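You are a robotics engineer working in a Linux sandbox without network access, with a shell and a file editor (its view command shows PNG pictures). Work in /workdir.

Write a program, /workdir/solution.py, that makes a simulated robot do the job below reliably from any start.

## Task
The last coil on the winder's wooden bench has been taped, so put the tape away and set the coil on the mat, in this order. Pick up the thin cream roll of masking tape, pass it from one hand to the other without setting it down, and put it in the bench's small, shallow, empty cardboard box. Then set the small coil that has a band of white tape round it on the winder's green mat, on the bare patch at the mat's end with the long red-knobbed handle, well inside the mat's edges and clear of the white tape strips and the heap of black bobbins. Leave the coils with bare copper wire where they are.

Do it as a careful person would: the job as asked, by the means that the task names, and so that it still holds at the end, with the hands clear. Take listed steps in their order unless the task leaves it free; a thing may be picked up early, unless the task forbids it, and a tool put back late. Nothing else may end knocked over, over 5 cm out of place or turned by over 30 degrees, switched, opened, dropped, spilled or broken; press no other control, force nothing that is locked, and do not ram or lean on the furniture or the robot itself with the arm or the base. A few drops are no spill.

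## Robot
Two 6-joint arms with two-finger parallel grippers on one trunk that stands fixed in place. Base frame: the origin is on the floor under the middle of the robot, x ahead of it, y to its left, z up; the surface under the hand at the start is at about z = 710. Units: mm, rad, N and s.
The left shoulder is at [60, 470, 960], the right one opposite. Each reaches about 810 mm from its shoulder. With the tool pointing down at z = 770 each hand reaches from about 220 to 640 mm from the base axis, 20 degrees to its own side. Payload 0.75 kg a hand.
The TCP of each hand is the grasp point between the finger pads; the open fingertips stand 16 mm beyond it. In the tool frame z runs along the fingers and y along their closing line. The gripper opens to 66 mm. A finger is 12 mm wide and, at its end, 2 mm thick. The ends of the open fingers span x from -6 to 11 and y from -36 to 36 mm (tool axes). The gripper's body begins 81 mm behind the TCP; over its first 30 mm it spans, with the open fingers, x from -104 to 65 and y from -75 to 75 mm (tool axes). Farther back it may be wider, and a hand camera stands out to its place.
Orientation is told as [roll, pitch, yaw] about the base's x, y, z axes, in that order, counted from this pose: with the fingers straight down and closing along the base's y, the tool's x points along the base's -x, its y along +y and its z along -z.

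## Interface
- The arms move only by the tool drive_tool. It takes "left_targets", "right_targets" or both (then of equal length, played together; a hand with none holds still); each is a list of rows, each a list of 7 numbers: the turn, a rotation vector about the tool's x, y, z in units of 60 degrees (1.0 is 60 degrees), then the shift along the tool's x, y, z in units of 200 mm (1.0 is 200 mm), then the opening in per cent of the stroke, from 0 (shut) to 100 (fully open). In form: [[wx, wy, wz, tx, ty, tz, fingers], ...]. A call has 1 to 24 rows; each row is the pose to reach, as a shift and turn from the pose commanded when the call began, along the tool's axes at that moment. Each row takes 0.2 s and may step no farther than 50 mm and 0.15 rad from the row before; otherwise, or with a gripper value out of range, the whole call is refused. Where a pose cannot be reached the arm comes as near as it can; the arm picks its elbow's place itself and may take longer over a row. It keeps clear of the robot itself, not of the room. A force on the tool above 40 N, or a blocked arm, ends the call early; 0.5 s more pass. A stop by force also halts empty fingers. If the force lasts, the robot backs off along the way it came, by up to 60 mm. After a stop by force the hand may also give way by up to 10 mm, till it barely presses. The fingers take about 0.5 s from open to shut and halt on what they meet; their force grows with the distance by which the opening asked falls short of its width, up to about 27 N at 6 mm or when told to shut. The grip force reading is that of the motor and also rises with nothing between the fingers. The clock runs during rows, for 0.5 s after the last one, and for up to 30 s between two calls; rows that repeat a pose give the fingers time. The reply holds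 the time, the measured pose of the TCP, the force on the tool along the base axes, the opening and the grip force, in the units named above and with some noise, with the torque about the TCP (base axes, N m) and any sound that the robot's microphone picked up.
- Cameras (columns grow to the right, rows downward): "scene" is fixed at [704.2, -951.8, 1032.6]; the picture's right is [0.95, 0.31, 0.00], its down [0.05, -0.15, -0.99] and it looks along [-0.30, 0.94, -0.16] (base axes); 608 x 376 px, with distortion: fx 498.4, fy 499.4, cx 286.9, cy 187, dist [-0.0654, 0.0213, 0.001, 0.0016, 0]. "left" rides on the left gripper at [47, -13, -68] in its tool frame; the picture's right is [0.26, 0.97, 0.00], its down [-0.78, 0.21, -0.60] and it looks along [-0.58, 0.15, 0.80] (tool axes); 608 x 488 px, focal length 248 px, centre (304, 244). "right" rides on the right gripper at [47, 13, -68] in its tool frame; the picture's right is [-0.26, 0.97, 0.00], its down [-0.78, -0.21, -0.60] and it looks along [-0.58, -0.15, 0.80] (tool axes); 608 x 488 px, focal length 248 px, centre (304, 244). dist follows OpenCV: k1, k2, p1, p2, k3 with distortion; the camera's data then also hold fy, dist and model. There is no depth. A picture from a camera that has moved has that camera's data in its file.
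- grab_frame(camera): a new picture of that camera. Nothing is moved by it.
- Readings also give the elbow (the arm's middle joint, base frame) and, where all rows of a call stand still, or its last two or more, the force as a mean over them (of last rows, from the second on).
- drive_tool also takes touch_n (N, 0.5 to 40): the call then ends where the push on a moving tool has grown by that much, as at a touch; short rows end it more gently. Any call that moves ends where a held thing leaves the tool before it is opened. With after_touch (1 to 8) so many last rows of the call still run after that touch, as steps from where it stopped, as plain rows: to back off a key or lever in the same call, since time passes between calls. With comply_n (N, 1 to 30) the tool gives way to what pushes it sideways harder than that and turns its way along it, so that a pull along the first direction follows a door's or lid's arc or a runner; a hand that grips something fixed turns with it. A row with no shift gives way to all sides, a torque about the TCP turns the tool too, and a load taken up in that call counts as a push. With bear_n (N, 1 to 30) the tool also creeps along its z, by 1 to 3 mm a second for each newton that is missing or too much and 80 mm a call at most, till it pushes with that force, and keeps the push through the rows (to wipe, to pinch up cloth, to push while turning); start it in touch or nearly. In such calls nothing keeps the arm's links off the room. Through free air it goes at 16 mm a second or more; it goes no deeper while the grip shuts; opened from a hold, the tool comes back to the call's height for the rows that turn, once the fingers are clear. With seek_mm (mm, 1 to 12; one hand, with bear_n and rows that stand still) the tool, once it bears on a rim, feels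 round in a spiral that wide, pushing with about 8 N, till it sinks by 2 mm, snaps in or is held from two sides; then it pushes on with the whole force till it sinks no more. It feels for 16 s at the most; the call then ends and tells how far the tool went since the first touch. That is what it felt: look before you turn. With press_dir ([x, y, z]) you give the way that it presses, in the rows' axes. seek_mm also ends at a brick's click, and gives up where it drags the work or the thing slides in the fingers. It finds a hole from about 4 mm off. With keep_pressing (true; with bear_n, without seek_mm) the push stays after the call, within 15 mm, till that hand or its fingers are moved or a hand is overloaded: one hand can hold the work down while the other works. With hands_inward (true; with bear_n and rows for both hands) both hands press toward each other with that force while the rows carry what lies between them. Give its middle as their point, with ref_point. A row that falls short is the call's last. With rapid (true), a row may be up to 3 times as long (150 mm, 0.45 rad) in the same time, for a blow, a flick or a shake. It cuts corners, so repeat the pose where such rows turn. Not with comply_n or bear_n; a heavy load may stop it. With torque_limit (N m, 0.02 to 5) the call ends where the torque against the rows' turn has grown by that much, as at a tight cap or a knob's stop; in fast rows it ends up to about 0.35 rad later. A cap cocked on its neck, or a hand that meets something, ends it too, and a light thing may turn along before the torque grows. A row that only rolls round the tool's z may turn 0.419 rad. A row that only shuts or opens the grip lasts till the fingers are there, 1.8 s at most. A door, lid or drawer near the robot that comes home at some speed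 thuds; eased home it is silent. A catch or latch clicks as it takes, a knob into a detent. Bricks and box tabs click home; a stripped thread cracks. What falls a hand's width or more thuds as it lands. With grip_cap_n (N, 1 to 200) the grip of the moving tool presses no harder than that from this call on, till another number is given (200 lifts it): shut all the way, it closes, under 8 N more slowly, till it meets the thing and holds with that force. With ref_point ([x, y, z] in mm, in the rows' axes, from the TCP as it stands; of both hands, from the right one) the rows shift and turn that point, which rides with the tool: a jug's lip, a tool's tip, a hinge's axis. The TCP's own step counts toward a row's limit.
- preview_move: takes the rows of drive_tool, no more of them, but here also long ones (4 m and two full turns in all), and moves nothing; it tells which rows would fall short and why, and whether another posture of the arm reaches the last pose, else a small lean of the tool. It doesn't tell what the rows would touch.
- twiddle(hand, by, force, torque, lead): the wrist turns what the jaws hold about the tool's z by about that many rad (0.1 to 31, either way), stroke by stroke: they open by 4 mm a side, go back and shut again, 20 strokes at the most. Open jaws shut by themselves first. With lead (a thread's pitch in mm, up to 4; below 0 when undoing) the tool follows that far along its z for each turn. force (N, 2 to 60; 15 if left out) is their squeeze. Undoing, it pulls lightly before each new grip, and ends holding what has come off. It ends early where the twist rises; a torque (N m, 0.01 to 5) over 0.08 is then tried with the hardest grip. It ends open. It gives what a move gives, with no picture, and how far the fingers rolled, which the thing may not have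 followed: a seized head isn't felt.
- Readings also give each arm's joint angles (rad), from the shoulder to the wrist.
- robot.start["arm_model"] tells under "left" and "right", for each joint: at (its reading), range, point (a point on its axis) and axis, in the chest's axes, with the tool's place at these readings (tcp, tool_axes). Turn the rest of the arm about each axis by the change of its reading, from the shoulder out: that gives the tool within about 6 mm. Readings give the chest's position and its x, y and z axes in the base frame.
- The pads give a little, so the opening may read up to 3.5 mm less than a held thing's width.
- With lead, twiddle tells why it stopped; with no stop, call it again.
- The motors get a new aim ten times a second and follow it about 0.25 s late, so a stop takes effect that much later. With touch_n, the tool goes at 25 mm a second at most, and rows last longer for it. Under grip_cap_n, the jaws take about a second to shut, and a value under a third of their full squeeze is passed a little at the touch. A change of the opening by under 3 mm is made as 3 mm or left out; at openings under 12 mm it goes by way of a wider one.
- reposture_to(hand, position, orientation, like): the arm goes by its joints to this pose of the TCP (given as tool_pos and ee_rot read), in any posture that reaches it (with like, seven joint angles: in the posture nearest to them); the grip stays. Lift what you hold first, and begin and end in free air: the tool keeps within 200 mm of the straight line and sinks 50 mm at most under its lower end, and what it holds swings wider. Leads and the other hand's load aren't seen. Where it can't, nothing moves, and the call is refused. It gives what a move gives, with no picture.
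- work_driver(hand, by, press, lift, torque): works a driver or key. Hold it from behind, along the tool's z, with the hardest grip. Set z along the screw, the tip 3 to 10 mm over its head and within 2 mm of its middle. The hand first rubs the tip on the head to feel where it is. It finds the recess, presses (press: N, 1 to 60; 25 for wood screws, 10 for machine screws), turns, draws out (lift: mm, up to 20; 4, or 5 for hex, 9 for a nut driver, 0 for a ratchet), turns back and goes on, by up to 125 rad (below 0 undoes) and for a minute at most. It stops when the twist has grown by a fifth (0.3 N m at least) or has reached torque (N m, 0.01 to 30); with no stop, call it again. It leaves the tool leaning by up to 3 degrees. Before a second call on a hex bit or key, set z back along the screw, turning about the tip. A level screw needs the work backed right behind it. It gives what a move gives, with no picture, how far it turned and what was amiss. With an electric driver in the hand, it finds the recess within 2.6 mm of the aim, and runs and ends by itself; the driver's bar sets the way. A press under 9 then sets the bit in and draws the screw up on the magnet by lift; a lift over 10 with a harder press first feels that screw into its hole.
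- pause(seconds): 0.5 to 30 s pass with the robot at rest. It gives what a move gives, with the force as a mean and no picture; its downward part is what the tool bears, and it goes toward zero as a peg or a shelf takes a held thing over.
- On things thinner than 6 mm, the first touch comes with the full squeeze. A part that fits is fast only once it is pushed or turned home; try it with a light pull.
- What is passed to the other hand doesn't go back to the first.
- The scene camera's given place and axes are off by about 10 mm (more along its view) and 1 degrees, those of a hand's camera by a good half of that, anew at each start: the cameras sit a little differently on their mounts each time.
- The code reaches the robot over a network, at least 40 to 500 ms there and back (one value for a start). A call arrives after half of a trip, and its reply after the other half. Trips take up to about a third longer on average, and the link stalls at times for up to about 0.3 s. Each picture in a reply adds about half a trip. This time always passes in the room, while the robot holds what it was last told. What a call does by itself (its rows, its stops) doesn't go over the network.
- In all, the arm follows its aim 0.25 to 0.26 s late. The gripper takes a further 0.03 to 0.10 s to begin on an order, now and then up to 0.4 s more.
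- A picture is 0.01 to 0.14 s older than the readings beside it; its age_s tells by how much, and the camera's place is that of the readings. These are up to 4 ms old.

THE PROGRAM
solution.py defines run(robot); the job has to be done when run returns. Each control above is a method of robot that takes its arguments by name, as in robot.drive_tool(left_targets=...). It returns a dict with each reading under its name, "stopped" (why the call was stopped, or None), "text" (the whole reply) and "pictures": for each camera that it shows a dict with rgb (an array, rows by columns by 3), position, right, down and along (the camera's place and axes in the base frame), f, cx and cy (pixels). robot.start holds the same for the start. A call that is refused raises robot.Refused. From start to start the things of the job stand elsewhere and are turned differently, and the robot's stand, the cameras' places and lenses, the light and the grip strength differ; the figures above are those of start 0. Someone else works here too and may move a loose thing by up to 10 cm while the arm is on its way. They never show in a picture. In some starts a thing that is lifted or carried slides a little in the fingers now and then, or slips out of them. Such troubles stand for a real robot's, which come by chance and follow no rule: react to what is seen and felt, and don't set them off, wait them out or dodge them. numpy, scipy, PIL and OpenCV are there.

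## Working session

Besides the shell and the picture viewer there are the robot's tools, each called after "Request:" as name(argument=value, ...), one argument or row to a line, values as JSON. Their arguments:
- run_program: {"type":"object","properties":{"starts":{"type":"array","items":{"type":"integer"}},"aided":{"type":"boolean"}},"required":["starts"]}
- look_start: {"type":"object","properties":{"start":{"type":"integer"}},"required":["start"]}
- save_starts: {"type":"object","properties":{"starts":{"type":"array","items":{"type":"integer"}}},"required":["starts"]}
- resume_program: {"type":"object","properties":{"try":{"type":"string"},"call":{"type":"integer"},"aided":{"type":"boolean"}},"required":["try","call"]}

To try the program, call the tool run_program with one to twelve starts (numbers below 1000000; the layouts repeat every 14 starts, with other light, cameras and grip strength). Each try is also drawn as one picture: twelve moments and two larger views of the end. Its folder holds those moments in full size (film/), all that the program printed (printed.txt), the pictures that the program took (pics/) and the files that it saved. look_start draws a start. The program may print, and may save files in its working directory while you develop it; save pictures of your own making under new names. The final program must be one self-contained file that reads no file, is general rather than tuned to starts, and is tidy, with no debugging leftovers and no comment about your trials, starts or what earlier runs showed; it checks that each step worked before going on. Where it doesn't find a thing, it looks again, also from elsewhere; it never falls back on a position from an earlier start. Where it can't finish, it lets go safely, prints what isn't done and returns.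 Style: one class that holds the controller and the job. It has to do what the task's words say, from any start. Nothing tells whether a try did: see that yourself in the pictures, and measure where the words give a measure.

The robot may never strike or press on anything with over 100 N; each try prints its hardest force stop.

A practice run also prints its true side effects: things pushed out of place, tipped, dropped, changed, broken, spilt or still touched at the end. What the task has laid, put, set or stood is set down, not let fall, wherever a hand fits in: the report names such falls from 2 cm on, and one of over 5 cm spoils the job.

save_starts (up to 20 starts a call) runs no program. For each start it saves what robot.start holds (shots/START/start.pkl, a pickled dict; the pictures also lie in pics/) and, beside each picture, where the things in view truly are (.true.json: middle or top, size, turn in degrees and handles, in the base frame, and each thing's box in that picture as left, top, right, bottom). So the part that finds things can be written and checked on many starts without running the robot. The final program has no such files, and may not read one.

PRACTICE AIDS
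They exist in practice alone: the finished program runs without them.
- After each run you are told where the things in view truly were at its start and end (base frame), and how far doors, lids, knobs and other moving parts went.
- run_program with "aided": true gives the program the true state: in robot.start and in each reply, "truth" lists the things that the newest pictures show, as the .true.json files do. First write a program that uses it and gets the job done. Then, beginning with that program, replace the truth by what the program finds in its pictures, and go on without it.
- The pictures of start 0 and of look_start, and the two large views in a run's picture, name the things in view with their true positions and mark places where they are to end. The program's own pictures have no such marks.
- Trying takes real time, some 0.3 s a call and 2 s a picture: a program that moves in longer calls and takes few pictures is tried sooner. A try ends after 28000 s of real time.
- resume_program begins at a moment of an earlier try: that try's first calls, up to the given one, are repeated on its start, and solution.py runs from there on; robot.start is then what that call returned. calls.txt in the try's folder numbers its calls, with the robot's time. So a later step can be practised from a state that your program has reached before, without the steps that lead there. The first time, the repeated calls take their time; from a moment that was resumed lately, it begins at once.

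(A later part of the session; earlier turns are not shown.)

```bash
cd /workdir && sed -n 820,1340p solution.py
```

```text
                          for angles in path.T]).T - self.state[self.slots[hand]]
        lead, corners = self.aim[hand] - goals[0], []
        for goal, step in zip(goals[1:], np.diff(goals, axis=0)):
            lead = lead + (self.lead(hand, goal, np.sign(step)) - lead) * (1 - np.exp(-abs(step) / 0.002))
            corners.append(goal + lead)
        aims = [self.aim[hand]]
        for corner in corners + [corners[-1], corners[-1], goals[-1] + self.lead(hand, goals[-1], 0)]:
            step = inv(self.forward(hand, aims[-1])) @ self.forward(hand, corner)
            size = max(norm(step[:3, 3]) / 45, Rotation.from_matrix(step[:3, :3]).magnitude() / 0.135)
            aims += list(np.linspace(aims[-1], corner, int(size) + 2)[1:])
        self.send(hand, aims[1:], [self.opening[hand]] * (len(aims) - 1))

    def follow(self, hand, path, pace, touching=False):
        """Play a path and check the outcome. A hand that is held up goes back the way it came."""
        self.play(hand, path, pace)
        if gap(self.pose(hand), self.forward(hand, path[-1])) > (18 if touching else 12):
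            self.play(hand, path[::-1], pace)
            raise RuntimeError(f"something is in the {hand} hand's way")
        if not touching:
            self.trim[hand] += 0.5 * np.clip(path[-1] - self.posture(hand), -0.02, 0.02)
        self.check_load(hand)

    def legs(self, hand, pose):
        """Short ways out from a pose, as postures: none, and the freest to each of four heights."""
        part = np.linspace(0, 1, 12)
        shapes = np.array([np.c_[np.outer(np.minimum(haste * part, 1), (x, y)), part ** haste, np.zeros((12, 3))]
                           for x in (-90, -55, -25, 0, 45) for y in (-60, 0, 60) for haste in (1, 2.5)])
        legs = [self.inverse(hand, np.array([pose] * 12))[0]]
        for rise in (20, 60, 115, 170):
            paths, slack = self.inverse(hand, frame(shapes * [1, 1, rise, 0, 0, 0]) @ pose)
            room = self.clearance(hand, paths, self.width(hand))
            merits = np.minimum(room, 30).min(1) + np.minimum(room, 30).mean(1) + np.minimum(room[:, -1], 80) / 8
            merits -= norm(shapes[:, -1, :2], axis=1) / 15
            usable = (slack.min(1) >= min(slack[0, 0], 0) - 0.05) & (abs(np.diff(paths, axis=1)).max((1, 2)) < 0.5)
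            if usable.any():
                legs.append(paths[usable][merits[usable].argmax()])
        return legs

    def slide(self, hand, pose, pace=12, touching=False):
        """Move straight to a pose nearby."""
        step = inv(self.pose(hand)) @ pose
        values = np.r_[step[:3, 3], Rotation.from_matrix(step[:3, :3]).as_rotvec()]
        path, slack = self.inverse(hand, self.pose(hand) @ frame(np.linspace(0, 1, 12)[:, None] * values))
        if abs(np.diff(path, axis=0)).max() > 0.5 or slack[-1] < min(slack[0], -0.15):
            raise RuntimeError(f"the {hand} arm is at the end of its reach")
        self.follow(hand, path, pace, touching)

    def travel(self, hand, pose):
        """Go to a pose by the joints, rising and bending toward rest as needed to keep clear."""
        if self.inverse(hand, pose)[1] < -0.15:
            raise RuntimeError(f"the {hand} arm is at the end of its reach")
        rest, paths = self.inverse(hand, self.viewpoints(hand)[0])[0], []
        for out, back, bend in itertools.product(self.legs(hand, self.pose(hand)), self.legs(hand, pose), (0, 0.4, 1)):
            middle = (out[-1] + back[-1]) / 2
            middle[:3] += bend * (rest - middle)[:3]
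            paths.append(np.r_[out, np.linspace(out[-1], middle, 15), np.linspace(middle, back[-1], 15), back[::-1]])
        room = self.clearance(hand, np.array(paths), self.width(hand))
        wanted = np.minimum(30, np.minimum(room[0, 0] + 2 * np.arange(-11, 43).clip(0),
                                           room[0, -1] + 2 * np.arange(42, -12, -1).clip(0)))
        merits = 100 + (room - wanted).min(1) - 3 * abs(np.diff(paths, axis=1)).sum((1, 2))
        merits[room.min(1) < min(3, wanted.min() - 3)] = -1
        self.follow(hand, self.best(paths, merits, "the next pose"), 30)

    def park(self, hand):
        """Rest a hand out of the way; if it is empty, with its camera on the box."""
        side, rest = SIDE[hand], self.viewpoints(hand)[0]
        if "box" in self.anchors and not self.load[hand]:
            aside = 210 + max(side * self.pose("box")[1, 3], 0)
            rest = shift(380, side * aside, 1000) @ pointing(side * np.pi / 2, -0.95)
        if abs(apply(self.pose(hand) - rest, 100 * np.eye(3))).max() > 30:
            self.travel(hand, rest)

    def grip(self, hand, opening):
        """Move the fingers gently, with the arm at rest."""
        width = self.width(hand)
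        openings = list(np.linspace(width, opening, int(abs(opening - width) / 12) + 2)[1:]) + [opening] * 2
        self.send(hand, [self.aim[hand]] * len(openings), openings)

    def holds(self, hand, name):
        low, high = {"roll": (3, 13), "coil": (14, 33), None: (0, 0)}[name]
        return self.opening[hand] == 0 and low < self.width(hand) < high

    def held(self, hand):
        """The pose of a hand's load in its tool frame."""
        return inv(self.pose(hand)) @ self.pose(self.load[hand])

    def check_load(self, hand):
        if self.load[hand] and not self.holds(hand, self.load[hand]):
            raise RuntimeError(f"the {self.load[hand]} is not in the {hand} hand")

    def close_on(self, hand, name, held):
        """Shut the fingers; from here on the thing's estimate rides with this hand."""
        self.grip(hand, 0)
        if not self.holds(hand, name):
            raise RuntimeError(f"the {hand} hand missed the {name}")
        self.admit(name, hand, held, HELD)
        self.load[hand] = name

    def close_on_roll(self, hand):
        """Grip the roll's wall. Its frame is then in the face that this hand's camera sees."""
        held = inv(self.pose(hand)) @ self.pose("roll")
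        if held[2, 2] > 0:
            held = held @ OTHER_FACE
        x, y, z = held[:3, 3]
        self.close_on(hand, "roll", shift(x, np.sign(y) * SQUASH * ROLL_WALL, z)
                      @ spin("y", np.arctan2(held[0, 2], held[2, 2])))

    def let_go(self, hand, opening):
        name, self.load[hand] = self.load[hand], None
        if name and self.anchors[name][0] == hand:
            del self.anchors[name]
        self.grip(hand, opening)

    def recover(self):
        """After a failed step, open the hands that hold nothing, drawn back from what is near."""
        self.upset = True  # From now on a thing may have fallen.
        for hand in SIDE:
            if self.opening[hand] < STROKE and not self.holds(hand, self.load[hand]):
                self.let_go(hand, min(max(self.opening[hand], self.width(hand) + 14), STROKE))
                here, back = self.rate(hand, self.pose(hand) @ [shift(), shift(z=-70)], STROKE)
                if back > max(here + 3, 0):
                    self.slide(hand, self.pose(hand) @ shift(z=-70))
                self.grip(hand, STROKE)

    def put_down(self, hand):
        """Set what a hand holds on a free part of the bench."""
        name, bench = self.load[hand], self.pose("bench")
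        height = {"roll": ROLL_HEIGHT + 4, "coil": COIL_HEIGHT}[name]
        grasp = inv(self.held(hand))
        poses = np.array([bench @ shift(x, SIDE[hand] * y, height) @ spin("z", yaw) @ grasp
                          for x in (330, 390, 450) for y in (100, 170, 240, 310) for yaw in all_round(12)])
        pose = self.best(poses, self.rate(hand, poses, 44, bench[2, 3]), "a free part of the bench")
        self.travel(hand, shift(z=50) @ pose)
        self.slide(hand, pose, 6, touching=True)
        self.let_go(hand, 44)
        self.slide(hand, shift(z=50) @ pose)

    # ------------------------------------------------------------ the tape

    def roll_frame(self):
        """The resting roll's pose, without any turn about its own axis."""
        pose = self.pose("roll")
        axis = np.cross([0, 0, 1], pose[:3, 2])
        return frame(np.r_[pose[:3, 3], unit(axis) * np.arctan2(norm(axis), pose[2, 2])])

    def roll_grasps(self, hand):
        """Grasps across the roll's wall, relative to its frame, and their merits."""
        roll = self.roll_frame()
        tilts = (0, 0.2, 0.4, 0.55) if roll[2, 2] > 0.95 else (-0.6, -0.4, 0, 0.4, 0.6)
        options = np.array(list(itertools.product(all_round(48), (-1, 1), tilts, (0, 0.15))))
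        grasps = np.array([spin("z", heading) @ shift(0, side * ROLL_WALL, -ROLL_HEIGHT)
                           @ spin("x", -side * lean) @ pinch(0, tilt) for heading, side, tilt, lean in options])
        merits = self.rate(hand, [roll @ grasps, roll @ shift(z=HOVER) @ grasps], 36, self.pose("bench")[2, 3])
        return grasps, merits.min(0) - abs(options[:, 2:]) @ [20, 45]

    def box_places(self, hand, held):
        """Tool poses, relative to the box, that lay a roll so held on its floor; their merits."""
        box, places, leans = self.pose("box"), [], []
        outward = unit((box[:3, 3] - self.arms[hand].shoulder) * [1, 1, 0]) @ box[:3, :3]
        lowest = np.r_[apply(held @ shift(z=-ROLL_HEIGHT), ROLL_OUTER * RADII),
                       FINGERTIP[1:3] * [1, 0, 1]]
        for yaw, lean in itertools.product(all_round(24), (0, 0.12, 0.25, 0.4, 0.55)):
            tool = frame(np.r_[0, 0, 0, lean * np.cross(outward, [0, 0, 1])]) @ spin("z", yaw) @ inv(held)
            x, y = -unit(tool[:2, 3]) * [11, -3]
            places.append(shift(x, y, BOX_FLOOR - BOX_HEIGHT - apply(tool, lowest)[:, 2].min()) @ tool)
            leans.append(lean)
        poses = box @ np.array(places)
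        merits = self.rate(hand, [poses, shift(z=100) @ poses], 18, self.pose("bench")[2, 3]).min(0)
        return places, merits - 50 * np.array(leans)

    def taker_side(self, hand):
        """The side of its fingers on which a hand best holds the roll for the box; its merit."""
        merit, side = max((self.box_places(hand, inv(self.taking(side, 0)))[1].max(), side)
                          for side in (-1, 1))
        return side, merit

    @staticmethod
    def taking(side, heading):
        """The taker's grasp, relative to the face of the roll that it comes from."""
        return shift(z=-ROLL_HEIGHT - 4) @ pinch(heading, 0) @ shift(y=side * SQUASH * ROLL_WALL)

    def choose_giver(self):
        merits = [min(self.roll_grasps(hand)[1].max(), self.taker_side(OTHER[hand])[1] + 12)
                  - SIDE[hand] * self.pose("roll")[1, 3] / 50 for hand in SIDE]
        return self.best(list(SIDE), merits, "the roll and the box")

    def straddle_roll(self, hand):
        """Come down on the roll's wall, looking at each step; start over if a thing is moved."""
        for number in range(6):
            self.park(OTHER[hand])
            planned, box = self.roll_frame(), self.pose("box")
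            grasp = self.best(*self.roll_grasps(hand), "the roll")
            self.travel(hand, planned @ shift(z=HOVER) @ grasp)
            for height in (42, 17, 0):
                view = self.look(hand)
                if not self.box_stays(box, view, doubt=number < 2) or strayed(self.roll_frame(), planned, "roll"):
                    break
                if "roll" not in view.seen:
                    raise RuntimeError("the roll is no longer where it was")
                if self.opening[hand] != 36:
                    self.grip(hand, 36)
                self.slide(hand, self.roll_frame() @ shift(z=height) @ grasp, 6, touching=height == 0)
            else:
                return grasp
        raise RuntimeError("the roll keeps moving")

    def pick_roll(self, hand):
        """Grip the thin roll with the fingertips resting on the bench, and lift it."""
        grasp = self.straddle_roll(hand)
        self.grip(hand, 18)
        self.slide(hand, self.roll_frame() @ shift(z=-3) @ grasp, 3, touching=True)
        self.close_on_roll(hand)
        self.slide(hand, shift(z=30) @ self.pose(hand))
        self.look(hand)

    def meeting(self, giver, taker):
        """The giver's pose for the pass, and the taker's grasp from the roll's other face."""
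        held, side = self.held(giver), self.taker_side(taker)[0]
        grasp = max((OTHER_FACE @ self.taking(side, heading) for heading in (0, np.pi)),
                    key=lambda pose: gap(pose, inv(held)))
        rolls = np.array([shift(x, 0, z) @ spin("x", SIDE[taker] * np.pi / 2) @ spin("z", turn)
                          for x in (340, 400) for z in (890, 930, 970) for turn in all_round(16)])
        gives, takes = rolls @ inv(held), rolls @ grasp
        merits = (self.rate(giver, [gives, gives @ shift(z=-60)], 30).min(0)
                  + self.rate(taker, [takes, takes @ shift(z=-60)], 36).min(0))
        merits += 10 * takes[:, 2, 0] - (rolls[:, 2, 3] - 890) / 20
        return self.best(gives, merits, "pass the roll"), grasp

    def pass_roll(self, giver, taker):
        pose, grasp = self.meeting(giver, taker)
        self.travel(giver, pose)
        self.travel(taker, self.pose("roll") @ grasp @ shift(z=-65))
        for distance in (40, 22, 0):
            if "roll" not in self.look(taker).seen:
                self.look(giver)
            self.check_load(giver)
            if self.opening[taker] != 36:
                self.grip(taker, 36)
            self.slide(taker, self.pose("roll") @ grasp @ shift(z=-distance), 6)
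        self.close_on_roll(taker)
        self.let_go(giver, 32)
        self.slide(giver, self.pose(giver) @ shift(z=-60))
        self.check_load(taker)
        self.taker = taker
        self.grip(giver, STROKE)

    def hold_over_box(self, hand):
        """Bring the roll over the box, following that if it is moved. Gives the chosen place's index."""
        for number in range(6):
            self.park(OTHER[hand])
            planned = self.pose("box")
            places, merits = self.box_places(hand, self.held(hand))
            choice = self.best(range(len(places)), merits, "the box")
            above = [shift(z=z) @ planned @ places[choice] @ shift(x) for x, z in ((25, 155), (15, 125), (0, 100))]
            self.travel(hand, self.best(above, np.sign(self.rate(hand, above, 18)), "the box"))
            if self.box_stays(planned, self.look(hand), doubt=number < 2):
                self.slide(hand, shift(z=95) @ self.pose("box") @ places[choice])
                if self.box_stays(planned, self.look(hand), doubt=number < 1):
                    return choice
        raise RuntimeError("the box keeps moving")

    def lay_roll(self, hand):
        """Lower the held roll to the box's floor, open a little and rise."""
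        choice = self.hold_over_box(hand)
        place = self.pose("box") @ self.box_places(hand, self.held(hand))[0][choice]
        self.slide(hand, shift(z=75) @ place, 6)
        self.slide(hand, shift(z=3) @ place, 8, touching=True)
        self.laying_tried = True
        self.let_go(hand, 20)
        self.slide(hand, shift(z=110) @ self.pose(hand))
        self.grip(hand, STROKE)

    def put_tape_away(self):
        """Go on from wherever the roll is until it is seen in the box."""
        hand = next((hand for hand in SIDE if self.load[hand] == "roll"), None)
        if hand is None:
            if "roll" not in self.anchors:
                self.search("roll", ("right", "left"))
            if self.taker and self.in_box(self.pose("roll")):
                if self.laying_tried:
                    return
                self.laying_tried = True  # It fell in: take it up once more, to lay it down.
            for each in SIDE:
                self.park(each)
            hand = self.taker or self.choose_giver()
            try:
                self.pick_roll(hand)
            finally:
                if not self.load[hand]:
                    del self.anchors["roll"]
        if not self.taker:
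            self.pass_roll(hand, OTHER[hand])
        self.lay_roll(self.taker)
        if "roll" not in self.look(self.taker).seen:
            self.search("roll", (self.taker, OTHER[self.taker]))
        if not self.in_box(self.pose("roll")):
            raise RuntimeError("the roll is not in the box")

    # ------------------------------------------------------------ the coil

    def forget(self, coil):
        self.coils = [known for known in self.coils if known is not coil]

    def inspect(self, coil, outlooks):
        """Look at a coil from one of the freest outlooks (back, up, tilt). False if none shows."""
        poses = [shift(*coil.pose[:3, 3]) @ spin("z", heading) @ shift(-back, 0, up) @ pointing(0, tilt)
                 for heading in all_round(16) for back, up, tilt in outlooks]
        hand = "right" if coil.pose[1, 3] < 80 else "left"
        self.park(OTHER[hand])
        merits = self.rate(hand, poses, STROKE) + self.random.uniform(0, 4, len(poses))
        if merits.max() < 0:
            return False
        self.travel(hand, poses[merits.argmax()])
        coil.stance, coil.copper, coil.detail = None, 0.5, 0.0
        self.look(hand)
        if not coil.stance:
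            self.forget(coil)
        return bool(coil.stance)

    def is_taped(self, coil):
        """Whether a coil shows tape from close by: on top if it lies, else on its barrel."""
        if coil.stance != "upright" and not self.inspect(coil, ((0, 55, -0.5), (-35, 50, -0.6))):
            return False
        return coil.stance == "lying" or (self.inspect(coil, ((70, 35, 0), (40, 45, 0.35), (100, 90, 0.35)))
                                          and coil.detail > 2 and coil.copper < 0.3)

    def find_taped_coil(self):
        """Inspect the coils not known to be bare, looking for more from one place after another."""
        places = [(hand, pose) for hand in ("right", "left") for pose in self.viewpoints(hand)]
        places.insert(1, ("right", self.mat_viewpoints()[0]))
        self.coils = [coil for coil in self.coils if coil.stance]
        for number, place in enumerate([None] + places):
            if place:
                self.look_from(*place)
            for coil in sorted(self.coils, key=lambda coil: (not coil.stance, coil.copper)):
                bare = coil.detail > 4 and coil.copper > 0.4
                if not bare and (coil.stance or number > 1) and self.is_taped(coil):
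                    return coil
        raise RuntimeError("the taped coil was not found")

    def mat_viewpoints(self):
        return [self.pose("mat") @ shift(-back, 90, 125) @ pointing(heading, tilt)
                for back, heading, tilt in ((45, 2.6, -0.5), (110, 0.0, 0.0), (90, 0.4, 0.0))]

    def find_bare_spot(self, hand):
        """The nearest place at the mat's handle end with 50 mm of plain green all round."""
        end = (80, 130)
        for pose in self.mat_viewpoints():
            self.travel(hand, pose)
            view = self.look(hand)
            _, where = chart(view, self.pose("mat") @ shift(*end), end, 2)
            bare = np.pad(read(view.green * view.clear, where) > 0.2, 1).astype(np.uint8)
            spots = 2 * np.argwhere(cv2.distanceTransform(bare, cv2.DIST_L2, 5)[1:-1, 1:-1] >= 25)
            if len(spots) and spots[0, 0] < 65:
                return spots[spots[:, 0] < spots[0, 0] + 7].mean(0)
        raise RuntimeError("the mat's bare patch was not found")

    def plan_coil(self, hand, coil):
        """A heading, the tool's poses on the coil's top to take and to leave it, and its goal.

        A lying coil is taken with the tool tipped one way and left with it tipped the other way,
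        which stands it up.
        """
        upright = coil.stance == "upright"
        yaw, turns = np.arctan2(coil.pose[1, 0], coil.pose[0, 0]), all_round(24 if upright else 2)
        mat, plans, merits = self.pose("mat"), [], []
        goals = np.array([shift(*self.bare_spot + [x, y], COIL_HEIGHT) @ spin("z", heading)
                          for x in (-8, 0) for y in (-15, 0, 15) for heading in all_round(24)])
        for tilt in (-0.7, -0.5, -0.35, -0.2, 0.2, 0.35, 0.5, 0.6) if upright else (-0.7, 0.6):
            grasp, release = (shift(6 * np.tan(angle), 0, (3 if upright else 7) - COIL_HEIGHT) @ pinch(0, angle)
                              for angle in (tilt, tilt if upright else -0.7 * np.sign(tilt)))
            picks = shift(*coil.pose[:3, 3]) @ spin("z", yaw + turns) @ grasp
            pick = self.rate(hand, [picks, picks @ shift(z=-55)], 50, coil.pose[2, 3] - 10, coil).min(0)
            pick -= 10 * abs(np.sin(2 * turns))
            places = mat @ goals @ release
            place = self.rate(hand, [places, shift(z=25) @ places, places @ shift(z=-45)], 44, mat[2, 3], coil)
            place = place.min(0) - norm(goals[:, :2, 3] - self.bare_spot, axis=1) / 8
            plans.append((yaw + turns[pick.argmax()], grasp, release, goals[place.argmax()]))
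            merits.append(pick.max() + place.max() - 8 * abs(tilt) - 3 * (tilt > 0))
        return self.best(plans, merits, "take the coil to the mat")

    def sight_coil(self, hand, coil):
        """Look at the coil from close by and fuse its middle."""
        stance, box = coil.stance, self.pose("box")
        view = self.look(hand)
        if not any(seen is coil for seen in view.coils) or coil.stance != stance:
            raise RuntimeError("the coil is no longer as it was")
        if not self.box_stays(box, view, doubt=not self.upset):
            raise RuntimeError("the box may have been moved")
        found = pixels(view, apply(inv(view.pose) @ coil.pose, np.zeros((2, 3))))
        fit = SimpleNamespace(pose=coil.pose, points=np.zeros((2, 3)), found=found, normals=np.eye(2))
        on_mat = coil.pose[2, 3] > self.pose("mat")[2, 3]
        if not self.settle(view, "coil", fit, COIL_HEIGHT + on_mat * MAT_HEIGHT, 1.2):
            raise RuntimeError("the coil's place is unclear")

    def pick_coil(self, hand):
        coil = self.find_taped_coil()
        self.park(OTHER[hand])
        heading, grasp, release, self.coil_goal = self.plan_coil(hand, coil)
        turned = spin("z", heading) @ grasp
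        self.travel(hand, shift(*coil.pose[:3, 3]) @ turned @ shift(z=-60))
        for distance in (32, 0):
            self.sight_coil(hand, coil)
            if distance == 0:
                self.grip(hand, 50)
            goal = shift(*self.pose("coil")[:3, 3]) @ turned
            self.slide(hand, goal @ shift(z=-distance), 6)
        held = inv(self.pose(hand)) @ goal @ inv(release)
        held[1, 3] = 0
        self.close_on(hand, "coil", held)
        self.forget(coil)
        self.slide(hand, self.pose(hand) @ shift(z=-55))

    def set_coil(self, hand):
        """Stand the held coil on the mat, open and draw back."""
        place = self.coil_goal @ inv(self.held(hand))
        self.travel(hand, shift(-70, 0, 45) @ self.pose("mat") @ place)
        self.look(hand)
        self.slide(hand, shift(z=25) @ self.pose("mat") @ place)
        self.slide(hand, shift(z=10) @ self.pose("mat") @ place, 5)
        self.slide(hand, shift(z=-4) @ self.pose("mat") @ place, 3, touching=True)
        self.let_go(hand, 44)
        self.slide(hand, self.pose(hand) @ shift(z=-45), 8)
        self.grip(hand, STROKE)

    def put_coil_on_mat(self):
        """Go on from wherever the coil is until it is seen standing on the bare patch."""
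        hand = "right"
        if self.bare_spot is None:
            self.park(OTHER[hand])
            self.bare_spot = self.find_bare_spot(hand)
        if self.load[hand] != "coil":
            self.pick_coil(hand)
        self.set_coil(hand)
        for _ in range(3):
            goal = self.pose("mat") @ self.coil_goal
            top, score = match_coil(self.take_view(hand), goal, 25)
            if score > 0.5 and gap(top, goal) < 22:
                return
            self.slide(hand, shift(-25, 0, 8) @ self.pose(hand))
        raise RuntimeError("the coil is not seen standing on the bare patch")

    # ------------------------------------------------------------ the job

    def survey(self):
        """Find the mat and the box, and calibrate both arms on the bench's things."""
        for hand, number in (("right", 0), ("right", 1), ("left", 1)):
            self.look_from(hand, self.viewpoints(hand)[number])
        for name, hands in (("mat", ("right", "left")), ("box", ("left", "right"))):
            if name not in self.anchors:
                self.search(name, hands)
        for hand in SIDE:
            self.park(hand)
            self.look(hand)

    def clear_hands(self):
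        """Set down whatever is still held, and leave both hands open and at rest."""
        self.recover()
        for hand in sorted(SIDE, key=lambda hand: bool(self.load[hand])):
            if self.load[hand]:
                self.put_down(hand)
            self.park(hand)

    def attempt(self, step):
        """Run a step until it works. Gives the last trouble, or None."""
        trouble = None
        for _ in range(6):
            try:
                if trouble:
                    self.recover()
                step()
                return None
            except (RuntimeError, ValueError, self.robot.Refused) as error:
                trouble = str(error)
                print("Trouble:", trouble)
        return trouble

    def run(self):
        for hand in ("right", "left"):
            self.look(hand, self.robot.start["pictures"][hand])
        self.coils = []
        for hand in SIDE:
            self.fix_aim(hand)
        steps = ((self.survey, "the tape is not put away and the coil is not on the mat"),
                 (self.put_tape_away, "the tape is not put away and the coil is not on the mat"),
                 (self.put_coil_on_mat, "the coil is not on the mat"))
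        for step, undone in steps:
            trouble = self.attempt(step)
            if trouble:
                print(f"Not done: {undone} ({trouble}).")
                break
        else:
            print("Done: the tape is in the box and the taped coil is on the mat.")
        self.attempt(self.clear_hands)


def run(robot):
    TapeAndCoilJob(robot).run()
```

Request:
run_program(
  starts=[4200,4201,4202,4203,4205,4206,4208,4210,4211,4212,4204,4213],
)

```text
start 4200: the program ran to its end; ended at 250 s after 95 calls; force stops 0; side effects: none; picture: runs/023_start4200/film.png
truly, at the start (base frame, mm): started masking tape roll middle [550.0, -203.0, 714.0], turned -62.0 degrees; empty packing box middle [328.0, 27.0, 745.0], turned -28.0 degrees; taped coil middle [428.0, -291.0, 719.0], turned -122.0 degrees; green mat top [655.0, -305.0, 800.0], turned -90.0 degrees; tape strip middle [606.0, 32.0, 800.0], turned -87.0 degrees; tape strip middle [608.0, 4.0, 800.0], turned -87.0 degrees; tape strip middle [608.0, 48.0, 800.0], turned -87.0 degrees; tape strip middle [607.0, 62.0, 800.0], turned -87.0 degrees; tape strip middle [610.0, 18.0, 800.0], turned -87.0 degrees; tape strip middle [609.0, -27.0, 800.0], turned -86.0 degrees; tape strip middle [609.0, 76.0, 800.0], turned -86.0 degrees; tape strip middle [609.0, -41.0, 800.0], turned -86.0 degrees; tape strip middle [609.0, 91.0, 800.0], turned -86.0 degrees; tape strip length middle [618.0, 32.0, 800.0], turned to -0.1 degrees (shut 0.0, open 110.0); tape strip length middle [620.0, 4.0, 800.0], turned to -0.1 degrees (shut 0.0, open 110.0); tape strip middle [609.0, -56.0, 800.0], turned -86.0 degrees
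truly, at the end (base frame, mm): started masking tape roll middle [336.0, 18.0, 718.0], turned 168.0 degrees; empty packing box middle [328.0, 27.0, 745.0], turned -28.0 degrees; taped coil middle [646.0, -317.0, 809.0], turned -32.0 degrees; green mat top [655.0, -305.0, 800.0], turned -90.0 degrees; tape strip middle [610.0, -128.0, 800.0], turned -87.0 degrees; tape strip middle [607.0, 163.0, 800.0], turned -86.0 degrees; tape strip middle [609.0, -113.0, 800.0], turned -87.0 degrees; tape strip middle [609.0, 149.0, 800.0], turned -86.0 degrees; wound coil middle [698.0, -226.0, 937.0], turned -90.0 degrees; tape strip length middle [622.0, -128.0, 800.0], turned to -0.1 degrees (shut 0.0, open 110.0); tape strip middle [610.0, -99.0, 800.0], turned -86.0 degrees; tape strip length middle [619.0, 164.0, 800.0], turned to -0.1 degrees (shut 0.0, open 110.0); tape strip middle [610.0, 135.0, 800.0], turned -86.0 degrees; tape strip middle [607.0, -85.0, 800.0], turned -86.0 degrees; tape strip length middle [622.0, -112.0, 800.0], turned to -0.1 degrees (shut 0.0, open 110.0); tape strip length middle [621.0, 150.0, 800.0], turned to -0.1 degrees (shut 0.0, open 110.0)
truly, parts that move: tape strip length turns from 0 (shut) to 110 (open) degrees: -0.1 at the start, -0.1 to -0.1 on the way, -0.1 at the end; tape strip length turns from 0 (shut) to 110 (open) degrees: -0.1 at the start, -0.1 to -0.1 on the way, -0.1 at the end; tape strip length turns from 0 (shut) to 110 (open) degrees: -0.1 at the start, -0.1 to -0.1 on the way, -0.1 at the end; tape strip length turns from 0 (shut) to 110 (open) degrees: -0.1 at the start, -0.1 to -0.1 on the way, -0.1 at the end; tape strip length turns from 0 (shut) to 110 (open) degrees: 0.1 at the start, 0.1 to 0.1 on the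 way, 0.1 at the end; tape strip length turns from 0 (shut) to 110 (open) degrees: -0.1 at the start, -0.1 to -0.1 on the way, -0.1 at the end; tape strip length turns from 0 (shut) to 110 (open) degrees: -0.1 at the start, -0.1 to -0.1 on the way, -0.1 at the end; tape strip length turns from 0 (shut) to 110 (open) degrees: 0.1 at the start, 0.1 to 0.1 on the way, 0.1 at the end
Done: the tape is in the box and the taped coil is on the mat.

start 4201: the program ran to its end; ended at 283 s after 101 calls; force stops 0; side effects: none; picture: runs/023_start4201/film.png
truly, at the start (base frame, mm): started masking tape roll middle [558.0, -154.0, 714.0], turned 64.0 degrees; empty packing box middle [372.0, 112.0, 745.0], turned 98.0 degrees; taped coil middle [512.0, -253.0, 719.0], turned -85.0 degrees; green mat top [655.0, -255.0, 800.0], turned -90.0 degrees; wound coil middle [698.0, -276.0, 937.0], turned -90.0 degrees; loosely wound reject coil middle [477.0, -370.0, 719.0], turned -90.0 degrees; wound coil middle [698.0, -176.0, 937.0], turned -90.0 degrees; wound coil middle [698.0, -76.0, 937.0], turned -90.0 degrees; empty bobbin middle [747.0, -280.0, 812.0], turned 4.0 degrees; empty bobbin middle [744.0, -228.0, 812.0], turned -91.0 degrees; empty bobbin middle [750.0, -256.0, 809.0], turned 90.0 degrees; empty bobbin middle [750.0, -204.0, 812.0], turned -11.0 degrees; empty bobbin middle [749.0, -182.0, 812.0], turned -15.0 degrees; empty bobbin middle [747.0, -138.0, 829.0], turned 45.0 degrees; tape strip middle [607.0, 38.0, 800.0], turned -87.0 degrees; empty bobbin middle [775.0, -297.0, 812.0], turned -179.0 degrees
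truly, at the end (base frame, mm): started masking tape roll middle [373.0, 122.0, 718.0], turned 171.0 degrees; empty packing box middle [372.0, 112.0, 745.0], turned 98.0 degrees; taped coil middle [645.0, -271.0, 809.0], turned -29.0 degrees; green mat top [655.0, -255.0, 800.0], turned -90.0 degrees; tape strip middle [608.0, -153.0, 800.0], turned -85.0 degrees; tape strip length middle [620.0, -152.0, 800.0], turned to -0.1 degrees (shut 0.0, open 110.0); tape strip middle [607.0, 213.0, 800.0], turned -86.0 degrees; tape strip length middle [632.0, -173.0, 800.0], turned to 0.1 degrees (shut 0.0, open 110.0); wound coil middle [698.0, -176.0, 937.0], turned -90.0 degrees; brown scrap box middle [603.0, 406.0, 780.0], turned -86.0 degrees; tape strip length middle [632.0, -151.0, 800.0], turned to 0.1 degrees (shut 0.0, open 110.0); wound coil middle [698.0, -276.0, 937.0], turned -90.0 degrees; tape strip middle [609.0, 199.0, 800.0], turned -86.0 degrees; tape strip length middle [619.0, 214.0, 800.0], turned to -0.1 degrees (shut 0.0, open 110.0); tape strip length middle [643.0, -172.0, 800.0], turned to 0.0 degrees (shut 0.0, open 110.0); tape strip middle [610.0, -79.0, 800.0], turned -87.0 degrees
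truly, parts that move: turret clamp lever turns from 0 (shut) to 55 (open) degrees: -0 at the start, -0 to -0 on the way, -0 at the end; red stop button slides from 0 (shut) to 4 (open) mm: -0 at the start, -0 to -0 on the way, -0 at the end; yellow reset button slides from 0 (shut) to 4 (open) mm: -0 at the start, -0 to -0 on the way, -0 at the end; green start button slides from 0 (shut) to 4 (open) mm: -0 at the start, -0 to -0 on the way, -0 at the end; tape strip length turns from 0 (shut) to 110 (open) degrees: -0.1 at the start, -0.1 to -0.1 on the way, -0.1 at the end; tape strip length turns from 0 (shut) to 110 (open) degrees: -0.1 at the start, -0.1 to -0.1 on the way, -0.1 at the end; tape strip length turns from 0 (shut) to 110 (open) degrees: 0.1 at the start, 0.1 to 0.1 on the way, 0.1 at the end; tape strip length turns from 0 (shut) to 110 (open) degrees: 0.1 at the start, 0.1 to 0.1 on the way, 0.1 at the end
Done: the tape is in the box and the taped coil is on the mat.

start 4202: the program ran to its end; ended at 283 s after 96 calls; force stops 0; side effects: none; picture: runs/023_start4202/film.png
truly, at the start (base frame, mm): started masking tape roll middle [535.0, -112.0, 714.0], turned 73.0 degrees; empty packing box middle [425.0, 210.0, 745.0], turned 30.0 degrees; taped coil middle [486.0, -210.0, 719.0], turned 12.0 degrees; green mat top [655.0, -205.0, 800.0], turned -90.0 degrees; loosely wound reject coil middle [461.0, -320.0, 719.0], turned -90.0 degrees; wound coil middle [698.0, -226.0, 937.0], turned -90.0 degrees; wound coil middle [698.0, -126.0, 937.0], turned -90.0 degrees; tape strip length middle [667.0, -120.0, 800.0], turned to 0.0 degrees (shut 0.0, open 110.0); wound coil middle [698.0, -26.0, 937.0], turned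 -90.0 degrees; tape strip end middle [679.0, -117.0, 800.0], turned to 0.0 degrees (shut 0.0, open 110.0); wound coil middle [698.0, 74.0, 937.0], turned -90.0 degrees; wound coil middle [698.0, 174.0, 937.0], turned -90.0 degrees
truly, at the end (base frame, mm): started masking tape roll middle [436.0, 212.0, 718.0], turned 135.0 degrees; empty packing box middle [425.0, 210.0, 745.0], turned 30.0 degrees; taped coil middle [644.0, -220.0, 809.0], turned -108.0 degrees; green mat top [655.0, -205.0, 800.0], turned -90.0 degrees; loosely wound reject coil middle [461.0, -320.0, 719.0], turned -90.0 degrees; tape strip middle [607.0, -125.0, 800.0], turned -85.0 degrees; brown scrap box middle [603.0, 456.0, 780.0], turned -86.0 degrees; tape strip middle [608.0, -103.0, 800.0], turned -85.0 degrees; tape strip length middle [620.0, -124.0, 800.0], turned to -0.1 degrees (shut 0.0, open 110.0); wound coil middle [698.0, -226.0, 937.0], turned -90.0 degrees; tape strip length middle [620.0, -102.0, 800.0], turned to -0.1 degrees (shut 0.0, open 110.0); tape strip length middle [632.0, -123.0, 800.0], turned to 0.1 degrees (shut 0.0, open 110.0); wound coil middle [698.0, -126.0, 937.0], turned -90.0 degrees; tape strip middle [607.0, 263.0, 800.0], turned -86.0 degrees; tape strip length middle [632.0, -101.0, 800.0], turned to 0.1 degrees (shut 0.0, open 110.0); tape strip length middle [643.0, -122.0, 800.0], turned to 0.0 degrees (shut 0.0, open 110.0)
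truly, parts that move: tape strip length turns from 0 (shut) to 110 (open) degrees: 0 at the start, -0.1 to 0 on the way, 0 at the end; tape strip end turns from 0 (shut) to 110 (open) degrees: 0 at the start, 0 to 0 on the way, 0 at the end; turret clamp lever turns from 0 (shut) to 55 (open) degrees: -0 at the start, -0 to -0 on the way, -0 at the end; emergency stop knob slides from 0 (shut) to 7 (open) mm: 0 at the start, 0 to 0 on the way, 0 at the end; yellow reset button slides from 0 (shut) to 4 (open) mm: -0 at the start, -0 to -0 on the way, -0 at the end; red stop button slides from 0 (shut) to 4 (open) mm: -0 at the start, -0 to -0 on the way, -0 at the end; green start button slides from 0 (shut) to 4 (open) mm: -0 at the start, -0 to -0 on the way, -0 at the end; tape strip length turns from 0 (shut) to 110 (open) degrees: -0.1 at the start, -0.1 to -0.1 on the way, -0.1 at the end
Done: the tape is in the box and the taped coil is on the mat.

start 4203: the program ran to its end; ended at 242 s after 96 calls; force stops 0; side effects: none; picture: runs/023_start4203/film.png
truly, at the start (base frame, mm): started masking tape roll middle [503.0, -29.0, 714.0], turned -144.0 degrees; empty packing box middle [307.0, 104.0, 745.0], turned 82.0 degrees; taped coil middle [325.0, -191.0, 719.0], turned -131.0 degrees; green mat top [605.0, -205.0, 800.0], turned -90.0 degrees; wound coil middle [648.0, -226.0, 937.0], turned -90.0 degrees; wound coil middle [648.0, -126.0, 937.0], turned -90.0 degrees; tape strip middle [557.0, -125.0, 800.0], turned -85.0 degrees; wound coil middle [648.0, 74.0, 937.0], turned -90.0 degrees; tape strip middle [559.0, 59.0, 800.0], turned -86.0 degrees; tape strip middle [559.0, 44.0, 800.0], turned -86.0 degrees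; tape strip middle [558.0, 147.0, 800.0], turned -87.0 degrees; tape strip middle [557.0, 30.0, 800.0], turned -86.0 degrees; tape strip length middle [570.0, -124.0, 800.0], turned to -0.1 degrees (shut 0.0, open 110.0); wound coil middle [648.0, 174.0, 937.0], turned -90.0 degrees; tape strip middle [557.0, 15.0, 800.0], turned -86.0 degrees; tape strip length middle [569.0, 31.0, 800.0], turned to -0.1 degrees (shut 0.0, open 110.0)
truly, at the end (base frame, mm): started masking tape roll middle [309.0, 114.0, 718.0], turned 41.0 degrees; empty packing box middle [307.0, 104.0, 745.0], turned 82.0 degrees; taped coil middle [595.0, -220.0, 809.0], turned -32.0 degrees; green mat top [605.0, -205.0, 800.0], turned -90.0 degrees; wound coil middle [648.0, -226.0, 937.0], turned -90.0 degrees; wound coil middle [648.0, 274.0, 937.0], turned -90.0 degrees; wound coil middle [648.0, -126.0, 937.0], turned -90.0 degrees; tape strip middle [558.0, -103.0, 800.0], turned -85.0 degrees; tape strip middle [559.0, 220.0, 800.0], turned -86.0 degrees; tape strip middle [558.0, 206.0, 800.0], turned -86.0 degrees; tape strip length middle [570.0, -102.0, 800.0], turned to -0.1 degrees (shut 0.0, open 110.0); tape strip length middle [582.0, -123.0, 800.0], turned to 0.1 degrees (shut 0.0, open 110.0); tape strip length middle [571.0, 221.0, 800.0], turned to -0.1 degrees (shut 0.0, open 110.0); tape strip middle [559.0, 191.0, 800.0], turned -86.0 degrees; tape strip length middle [570.0, 207.0, 800.0], turned to -0.1 degrees (shut 0.0, open 110.0); tape strip length middle [582.0, -101.0, 800.0], turned to 0.1 degrees (shut 0.0, open 110.0)
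truly, parts that move: tape strip length turns from 0 (shut) to 110 (open) degrees: -0.1 at the start, -0.1 to -0.1 on the way, -0.1 at the end; tape strip length turns from 0 (shut) to 110 (open) degrees: -0.1 at the start, -0.1 to -0.1 on the way, -0.1 at the end; turret clamp lever turns from 0 (shut) to 55 (open) degrees: -0 at the start, -0 to -0 on the way, -0 at the end; tape strip length turns from 0 (shut) to 110 (open) degrees: 0.1 at the start, 0.1 to 0.1 on the way, 0.1 at the end; tape strip length turns from 0 (shut) to 110 (open) degrees: 0 at the start, 0 to 0 on the way, 0 at the end; red stop button slides from 0 (shut) to 4 (open) mm: -0 at the start, -0 to -0 on the way, -0 at the end; yellow reset button slides from 0 (shut) to 4 (open) mm: -0 at the start, -0 to -0 on the way, -0 at the end; tape strip end turns from 0 (shut) to 110 (open) degrees: -0 at the start, -0 to 71.7 on the way, 0 at the end
Done: the tape is in the box and the taped coil is on the mat.

start 4205: the program ran to its end; ended at 234 s after 93 calls; force stops 0; side effects: none; picture: runs/023_start4205/film.png
truly, at the start (base frame, mm): started masking tape roll middle [356.0, -92.0, 714.0], turned 15.0 degrees; empty packing box middle [381.0, 162.0, 745.0], turned 52.0 degrees; taped coil middle [328.0, -194.0, 719.0], turned 169.0 degrees; green mat top [605.0, -205.0, 800.0], turned -90.0 degrees; wound coil middle [648.0, -226.0, 937.0], turned -90.0 degrees; tape strip middle [557.0, 88.0, 800.0], turned -87.0 degrees; tape strip middle [558.0, 103.0, 800.0], turned -87.0 degrees; tape strip middle [559.0, 73.0, 800.0], turned -86.0 degrees; tape strip middle [559.0, 59.0, 800.0], turned -86.0 degrees; tape strip middle [559.0, 44.0, 800.0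], turned -86.0 degrees; tape strip middle [556.0, 132.0, 800.0], turned -87.0 degrees; tape strip middle [557.0, 30.0, 800.0], turned -86.0 degrees; tape strip middle [560.0, 117.0, 800.0], turned -87.0 degrees; tape strip middle [557.0, 15.0, 800.0], turned -86.0 degrees; tape strip middle [558.0, 147.0, 800.0], turned -87.0 degrees; tape strip length middle [569.0, 89.0, 800.0], turned to -0.1 degrees (shut 0.0, open 110.0)
truly, at the end (base frame, mm): started masking tape roll middle [389.0, 169.0, 718.0], turned 11.0 degrees; empty packing box middle [381.0, 162.0, 745.0], turned 52.0 degrees; taped coil middle [595.0, -224.0, 809.0], turned -123.0 degrees; green mat top [605.0, -205.0, 800.0], turned -90.0 degrees; wound coil middle [648.0, -226.0, 937.0], turned -90.0 degrees; tape strip middle [557.0, 263.0, 800.0], turned -86.0 degrees; wound coil middle [648.0, 274.0, 937.0], turned -90.0 degrees; wound coil middle [648.0, -126.0, 937.0], turned -90.0 degrees; tape strip middle [558.0, -103.0, 800.0], turned -85.0 degrees; brown scrap box middle [553.0, 456.0, 780.0], turned -86.0 degrees; tape strip length middle [569.0, 264.0, 800.0], turned to -0.1 degrees (shut 0.0, open 110.0); tape strip middle [559.0, 249.0, 800.0], turned -86.0 degrees; tape strip length middle [570.0, -102.0, 800.0], turned to -0.1 degrees (shut 0.0, open 110.0); tape strip length middle [582.0, -123.0, 800.0], turned to 0.1 degrees (shut 0.0, open 110.0); tape strip length middle [571.0, 250.0, 800.0], turned to -0.1 degrees (shut 0.0, open 110.0); tape strip middle [560.0, 234.0, 800.0], turned -86.0 degrees
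truly, parts that move: tape strip length turns from 0 (shut) to 110 (open) degrees: -0.1 at the start, -0.1 to -0.1 on the way, -0.1 at the end; turret clamp lever turns from 0 (shut) to 55 (open) degrees: -0 at the start, -0 to -0 on the way, -0 at the end; tape strip length turns from 0 (shut) to 110 (open) degrees: -0.1 at the start, -0.1 to -0.1 on the way, -0.1 at the end; tape strip length turns from 0 (shut) to 110 (open) degrees: -0.1 at the start, -0.1 to -0.1 on the way, -0.1 at the end; yellow reset button slides from 0 (shut) to 4 (open) mm: -0 at the start, -0 to -0 on the way, -0 at the end; tape strip length turns from 0 (shut) to 110 (open) degrees: -0.1 at the start, -0.1 to -0.1 on the way, -0.1 at the end; tape strip length turns from 0 (shut) to 110 (open) degrees: -0.1 at the start, -0.1 to -0.1 on the way, -0.1 at the end; tape strip length turns from 0 (shut) to 110 (open) degrees: 0.1 at the start, 0.1 to 0.1 on the way, 0.1 at the end
Done: the tape is in the box and the taped coil is on the mat.

start 4206: the program ran to its end; ended at 247 s after 94 calls; force stops 0; side effects: none; picture: runs/023_start4206/film.png
truly, at the start (base frame, mm): started masking tape roll middle [431.0, -216.0, 714.0], turned 70.0 degrees; empty packing box middle [334.0, 77.0, 745.0], turned -91.0 degrees; taped coil middle [481.0, -319.0, 719.0], turned -166.0 degrees; green mat top [605.0, -305.0, 800.0], turned -90.0 degrees; tape strip middle [556.0, 32.0, 800.0], turned -87.0 degrees; tape strip middle [558.0, 47.0, 800.0], turned -87.0 degrees; tape strip middle [557.0, 62.0, 800.0], turned -87.0 degrees; tape strip middle [558.0, 3.0, 800.0], turned -87.0 degrees; tape strip middle [560.0, 17.0, 800.0], turned -87.0 degrees;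 tape strip middle [557.0, -12.0, 800.0], turned -87.0 degrees; tape strip middle [559.0, 76.0, 800.0], turned -86.0 degrees; tape strip middle [559.0, 91.0, 800.0], turned -86.0 degrees; tape strip middle [559.0, -27.0, 800.0], turned -86.0 degrees; tape strip length middle [568.0, 32.0, 800.0], turned to -0.1 degrees (shut 0.0, open 110.0); tape strip middle [558.0, 106.0, 800.0], turned -86.0 degrees; tape strip length middle [570.0, 48.0, 800.0], turned to -0.1 degrees (shut 0.0, open 110.0)
truly, at the end (base frame, mm): started masking tape roll middle [333.0, 85.0, 718.0], turned 161.0 degrees; empty packing box middle [334.0, 77.0, 745.0], turned -91.0 degrees; taped coil middle [594.0, -320.0, 809.0], turned -133.0 degrees; green mat top [605.0, -305.0, 800.0], turned -90.0 degrees; wound coil middle [648.0, -226.0, 937.0], turned -90.0 degrees; tape strip middle [559.0, -113.0, 800.0], turned -87.0 degrees; wound coil middle [648.0, -126.0, 937.0], turned -90.0 degrees; tape strip middle [560.0, -100.0, 800.0], turned -86.0 degrees; tape strip length middle [572.0, -113.0, 800.0], turned to -0.1 degrees (shut 0.0, open 110.0); brown scrap box middle [553.0, 356.0, 780.0], turned -86.0 degrees; tape strip middle [557.0, -85.0, 800.0], turned -86.0 degrees; tape strip length middle [584.0, -127.0, 800.0], turned to 0.1 degrees (shut 0.0, open 110.0); wound coil middle [648.0, -326.0, 937.0], turned -90.0 degrees; tape strip middle [557.0, 163.0, 800.0], turned -86.0 degrees; tape strip length middle [572.0, -99.0, 800.0], turned to -0.1 degrees (shut 0.0, open 110.0); wound coil middle [648.0, 174.0, 937.0], turned -90.0 degrees
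truly, parts that move: tape strip length turns from 0 (shut) to 110 (open) degrees: -0.1 at the start, -0.1 to -0.1 on the way, -0.1 at the end; tape strip length turns from 0 (shut) to 110 (open) degrees: -0.1 at the start, -0.1 to -0.1 on the way, -0.1 at the end; turret clamp lever turns from 0 (shut) to 55 (open) degrees: -0 at the start, -0 to -0 on the way, -0 at the end; tape strip length turns from 0 (shut) to 110 (open) degrees: -0.1 at the start, -0.1 to -0.1 on the way, -0.1 at the end; tape strip length turns from 0 (shut) to 110 (open) degrees: -0.1 at the start, -0.1 to -0.1 on the way, -0.1 at the end; red stop button slides from 0 (shut) to 4 (open) mm: -0 at the start, -0 to -0 on the way, -0 at the end; tape strip length turns from 0 (shut) to 110 (open) degrees: -0.1 at the start, -0.1 to -0.1 on the way, -0.1 at the end; emergency stop knob slides from 0 (shut) to 7 (open) mm: 0 at the start, 0 to 0 on the way, 0 at the end
Done: the tape is in the box and the taped coil is on the mat.

start 4208: the program ran to its end; ended at 257 s after 96 calls; force stops 0; side effects: none; picture: runs/023_start4208/film.png
truly, at the start (base frame, mm): started masking tape roll middle [382.0, -224.0, 714.0], turned -155.0 degrees; empty packing box middle [371.0, 90.0, 745.0], turned 161.0 degrees; taped coil middle [478.0, -316.0, 719.0], turned -5.0 degrees; green mat top [605.0, -305.0, 800.0], turned -90.0 degrees; tape strip middle [556.0, 32.0, 800.0], turned -87.0 degrees; tape strip middle [558.0, 48.0, 800.0], turned -87.0 degrees; tape strip middle [557.0, 62.0, 800.0], turned -87.0 degrees; tape strip middle [558.0, 4.0, 800.0], turned -87.0 degrees; tape strip middle [560.0, 18.0, 800.0], turned -87.0 degrees; tape strip middle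 [557.0, -11.0, 800.0], turned -87.0 degrees; tape strip middle [559.0, 76.0, 800.0], turned -86.0 degrees; tape strip middle [559.0, 91.0, 800.0], turned -86.0 degrees; tape strip middle [559.0, -27.0, 800.0], turned -86.0 degrees; tape strip length middle [568.0, 32.0, 800.0], turned to -0.1 degrees (shut 0.0, open 110.0); tape strip middle [558.0, 106.0, 800.0], turned -86.0 degrees; tape strip length middle [570.0, 48.0, 800.0], turned to -0.1 degrees (shut 0.0, open 110.0)
truly, at the end (base frame, mm): started masking tape roll middle [380.0, 89.0, 718.0], turned -81.0 degrees; empty packing box middle [371.0, 90.0, 745.0], turned 161.0 degrees; taped coil middle [593.0, -318.0, 809.0], turned -27.0 degrees; green mat top [605.0, -305.0, 800.0], turned -90.0 degrees; tape strip middle [557.0, -225.0, 800.0], turned -85.0 degrees; tape strip middle [558.0, -203.0, 800.0], turned -85.0 degrees; wound coil middle [648.0, -226.0, 937.0], turned -90.0 degrees; tape strip length middle [570.0, -224.0, 800.0], turned to -0.1 degrees (shut 0.0, open 110.0); tape strip length middle [570.0, -202.0, 800.0], turned to -0.1 degrees (shut 0.0, open 110.0); tape strip length middle [582.0, -223.0, 800.0], turned to 0.1 degrees (shut 0.0, open 110.0); wound coil middle [648.0, -126.0, 937.0], turned -90.0 degrees; tape strip length middle [594.0, -222.0, 800.0], turned to 0.0 degrees (shut 0.0, open 110.0); tape strip middle [560.0, -99.0, 800.0], turned -86.0 degrees; brown scrap box middle [553.0, 356.0, 780.0], turned -86.0 degrees; wound coil middle [648.0, -326.0, 937.0], turned -90.0 degrees; tape strip middle [557.0, -85.0, 800.0], turned -86.0 degrees
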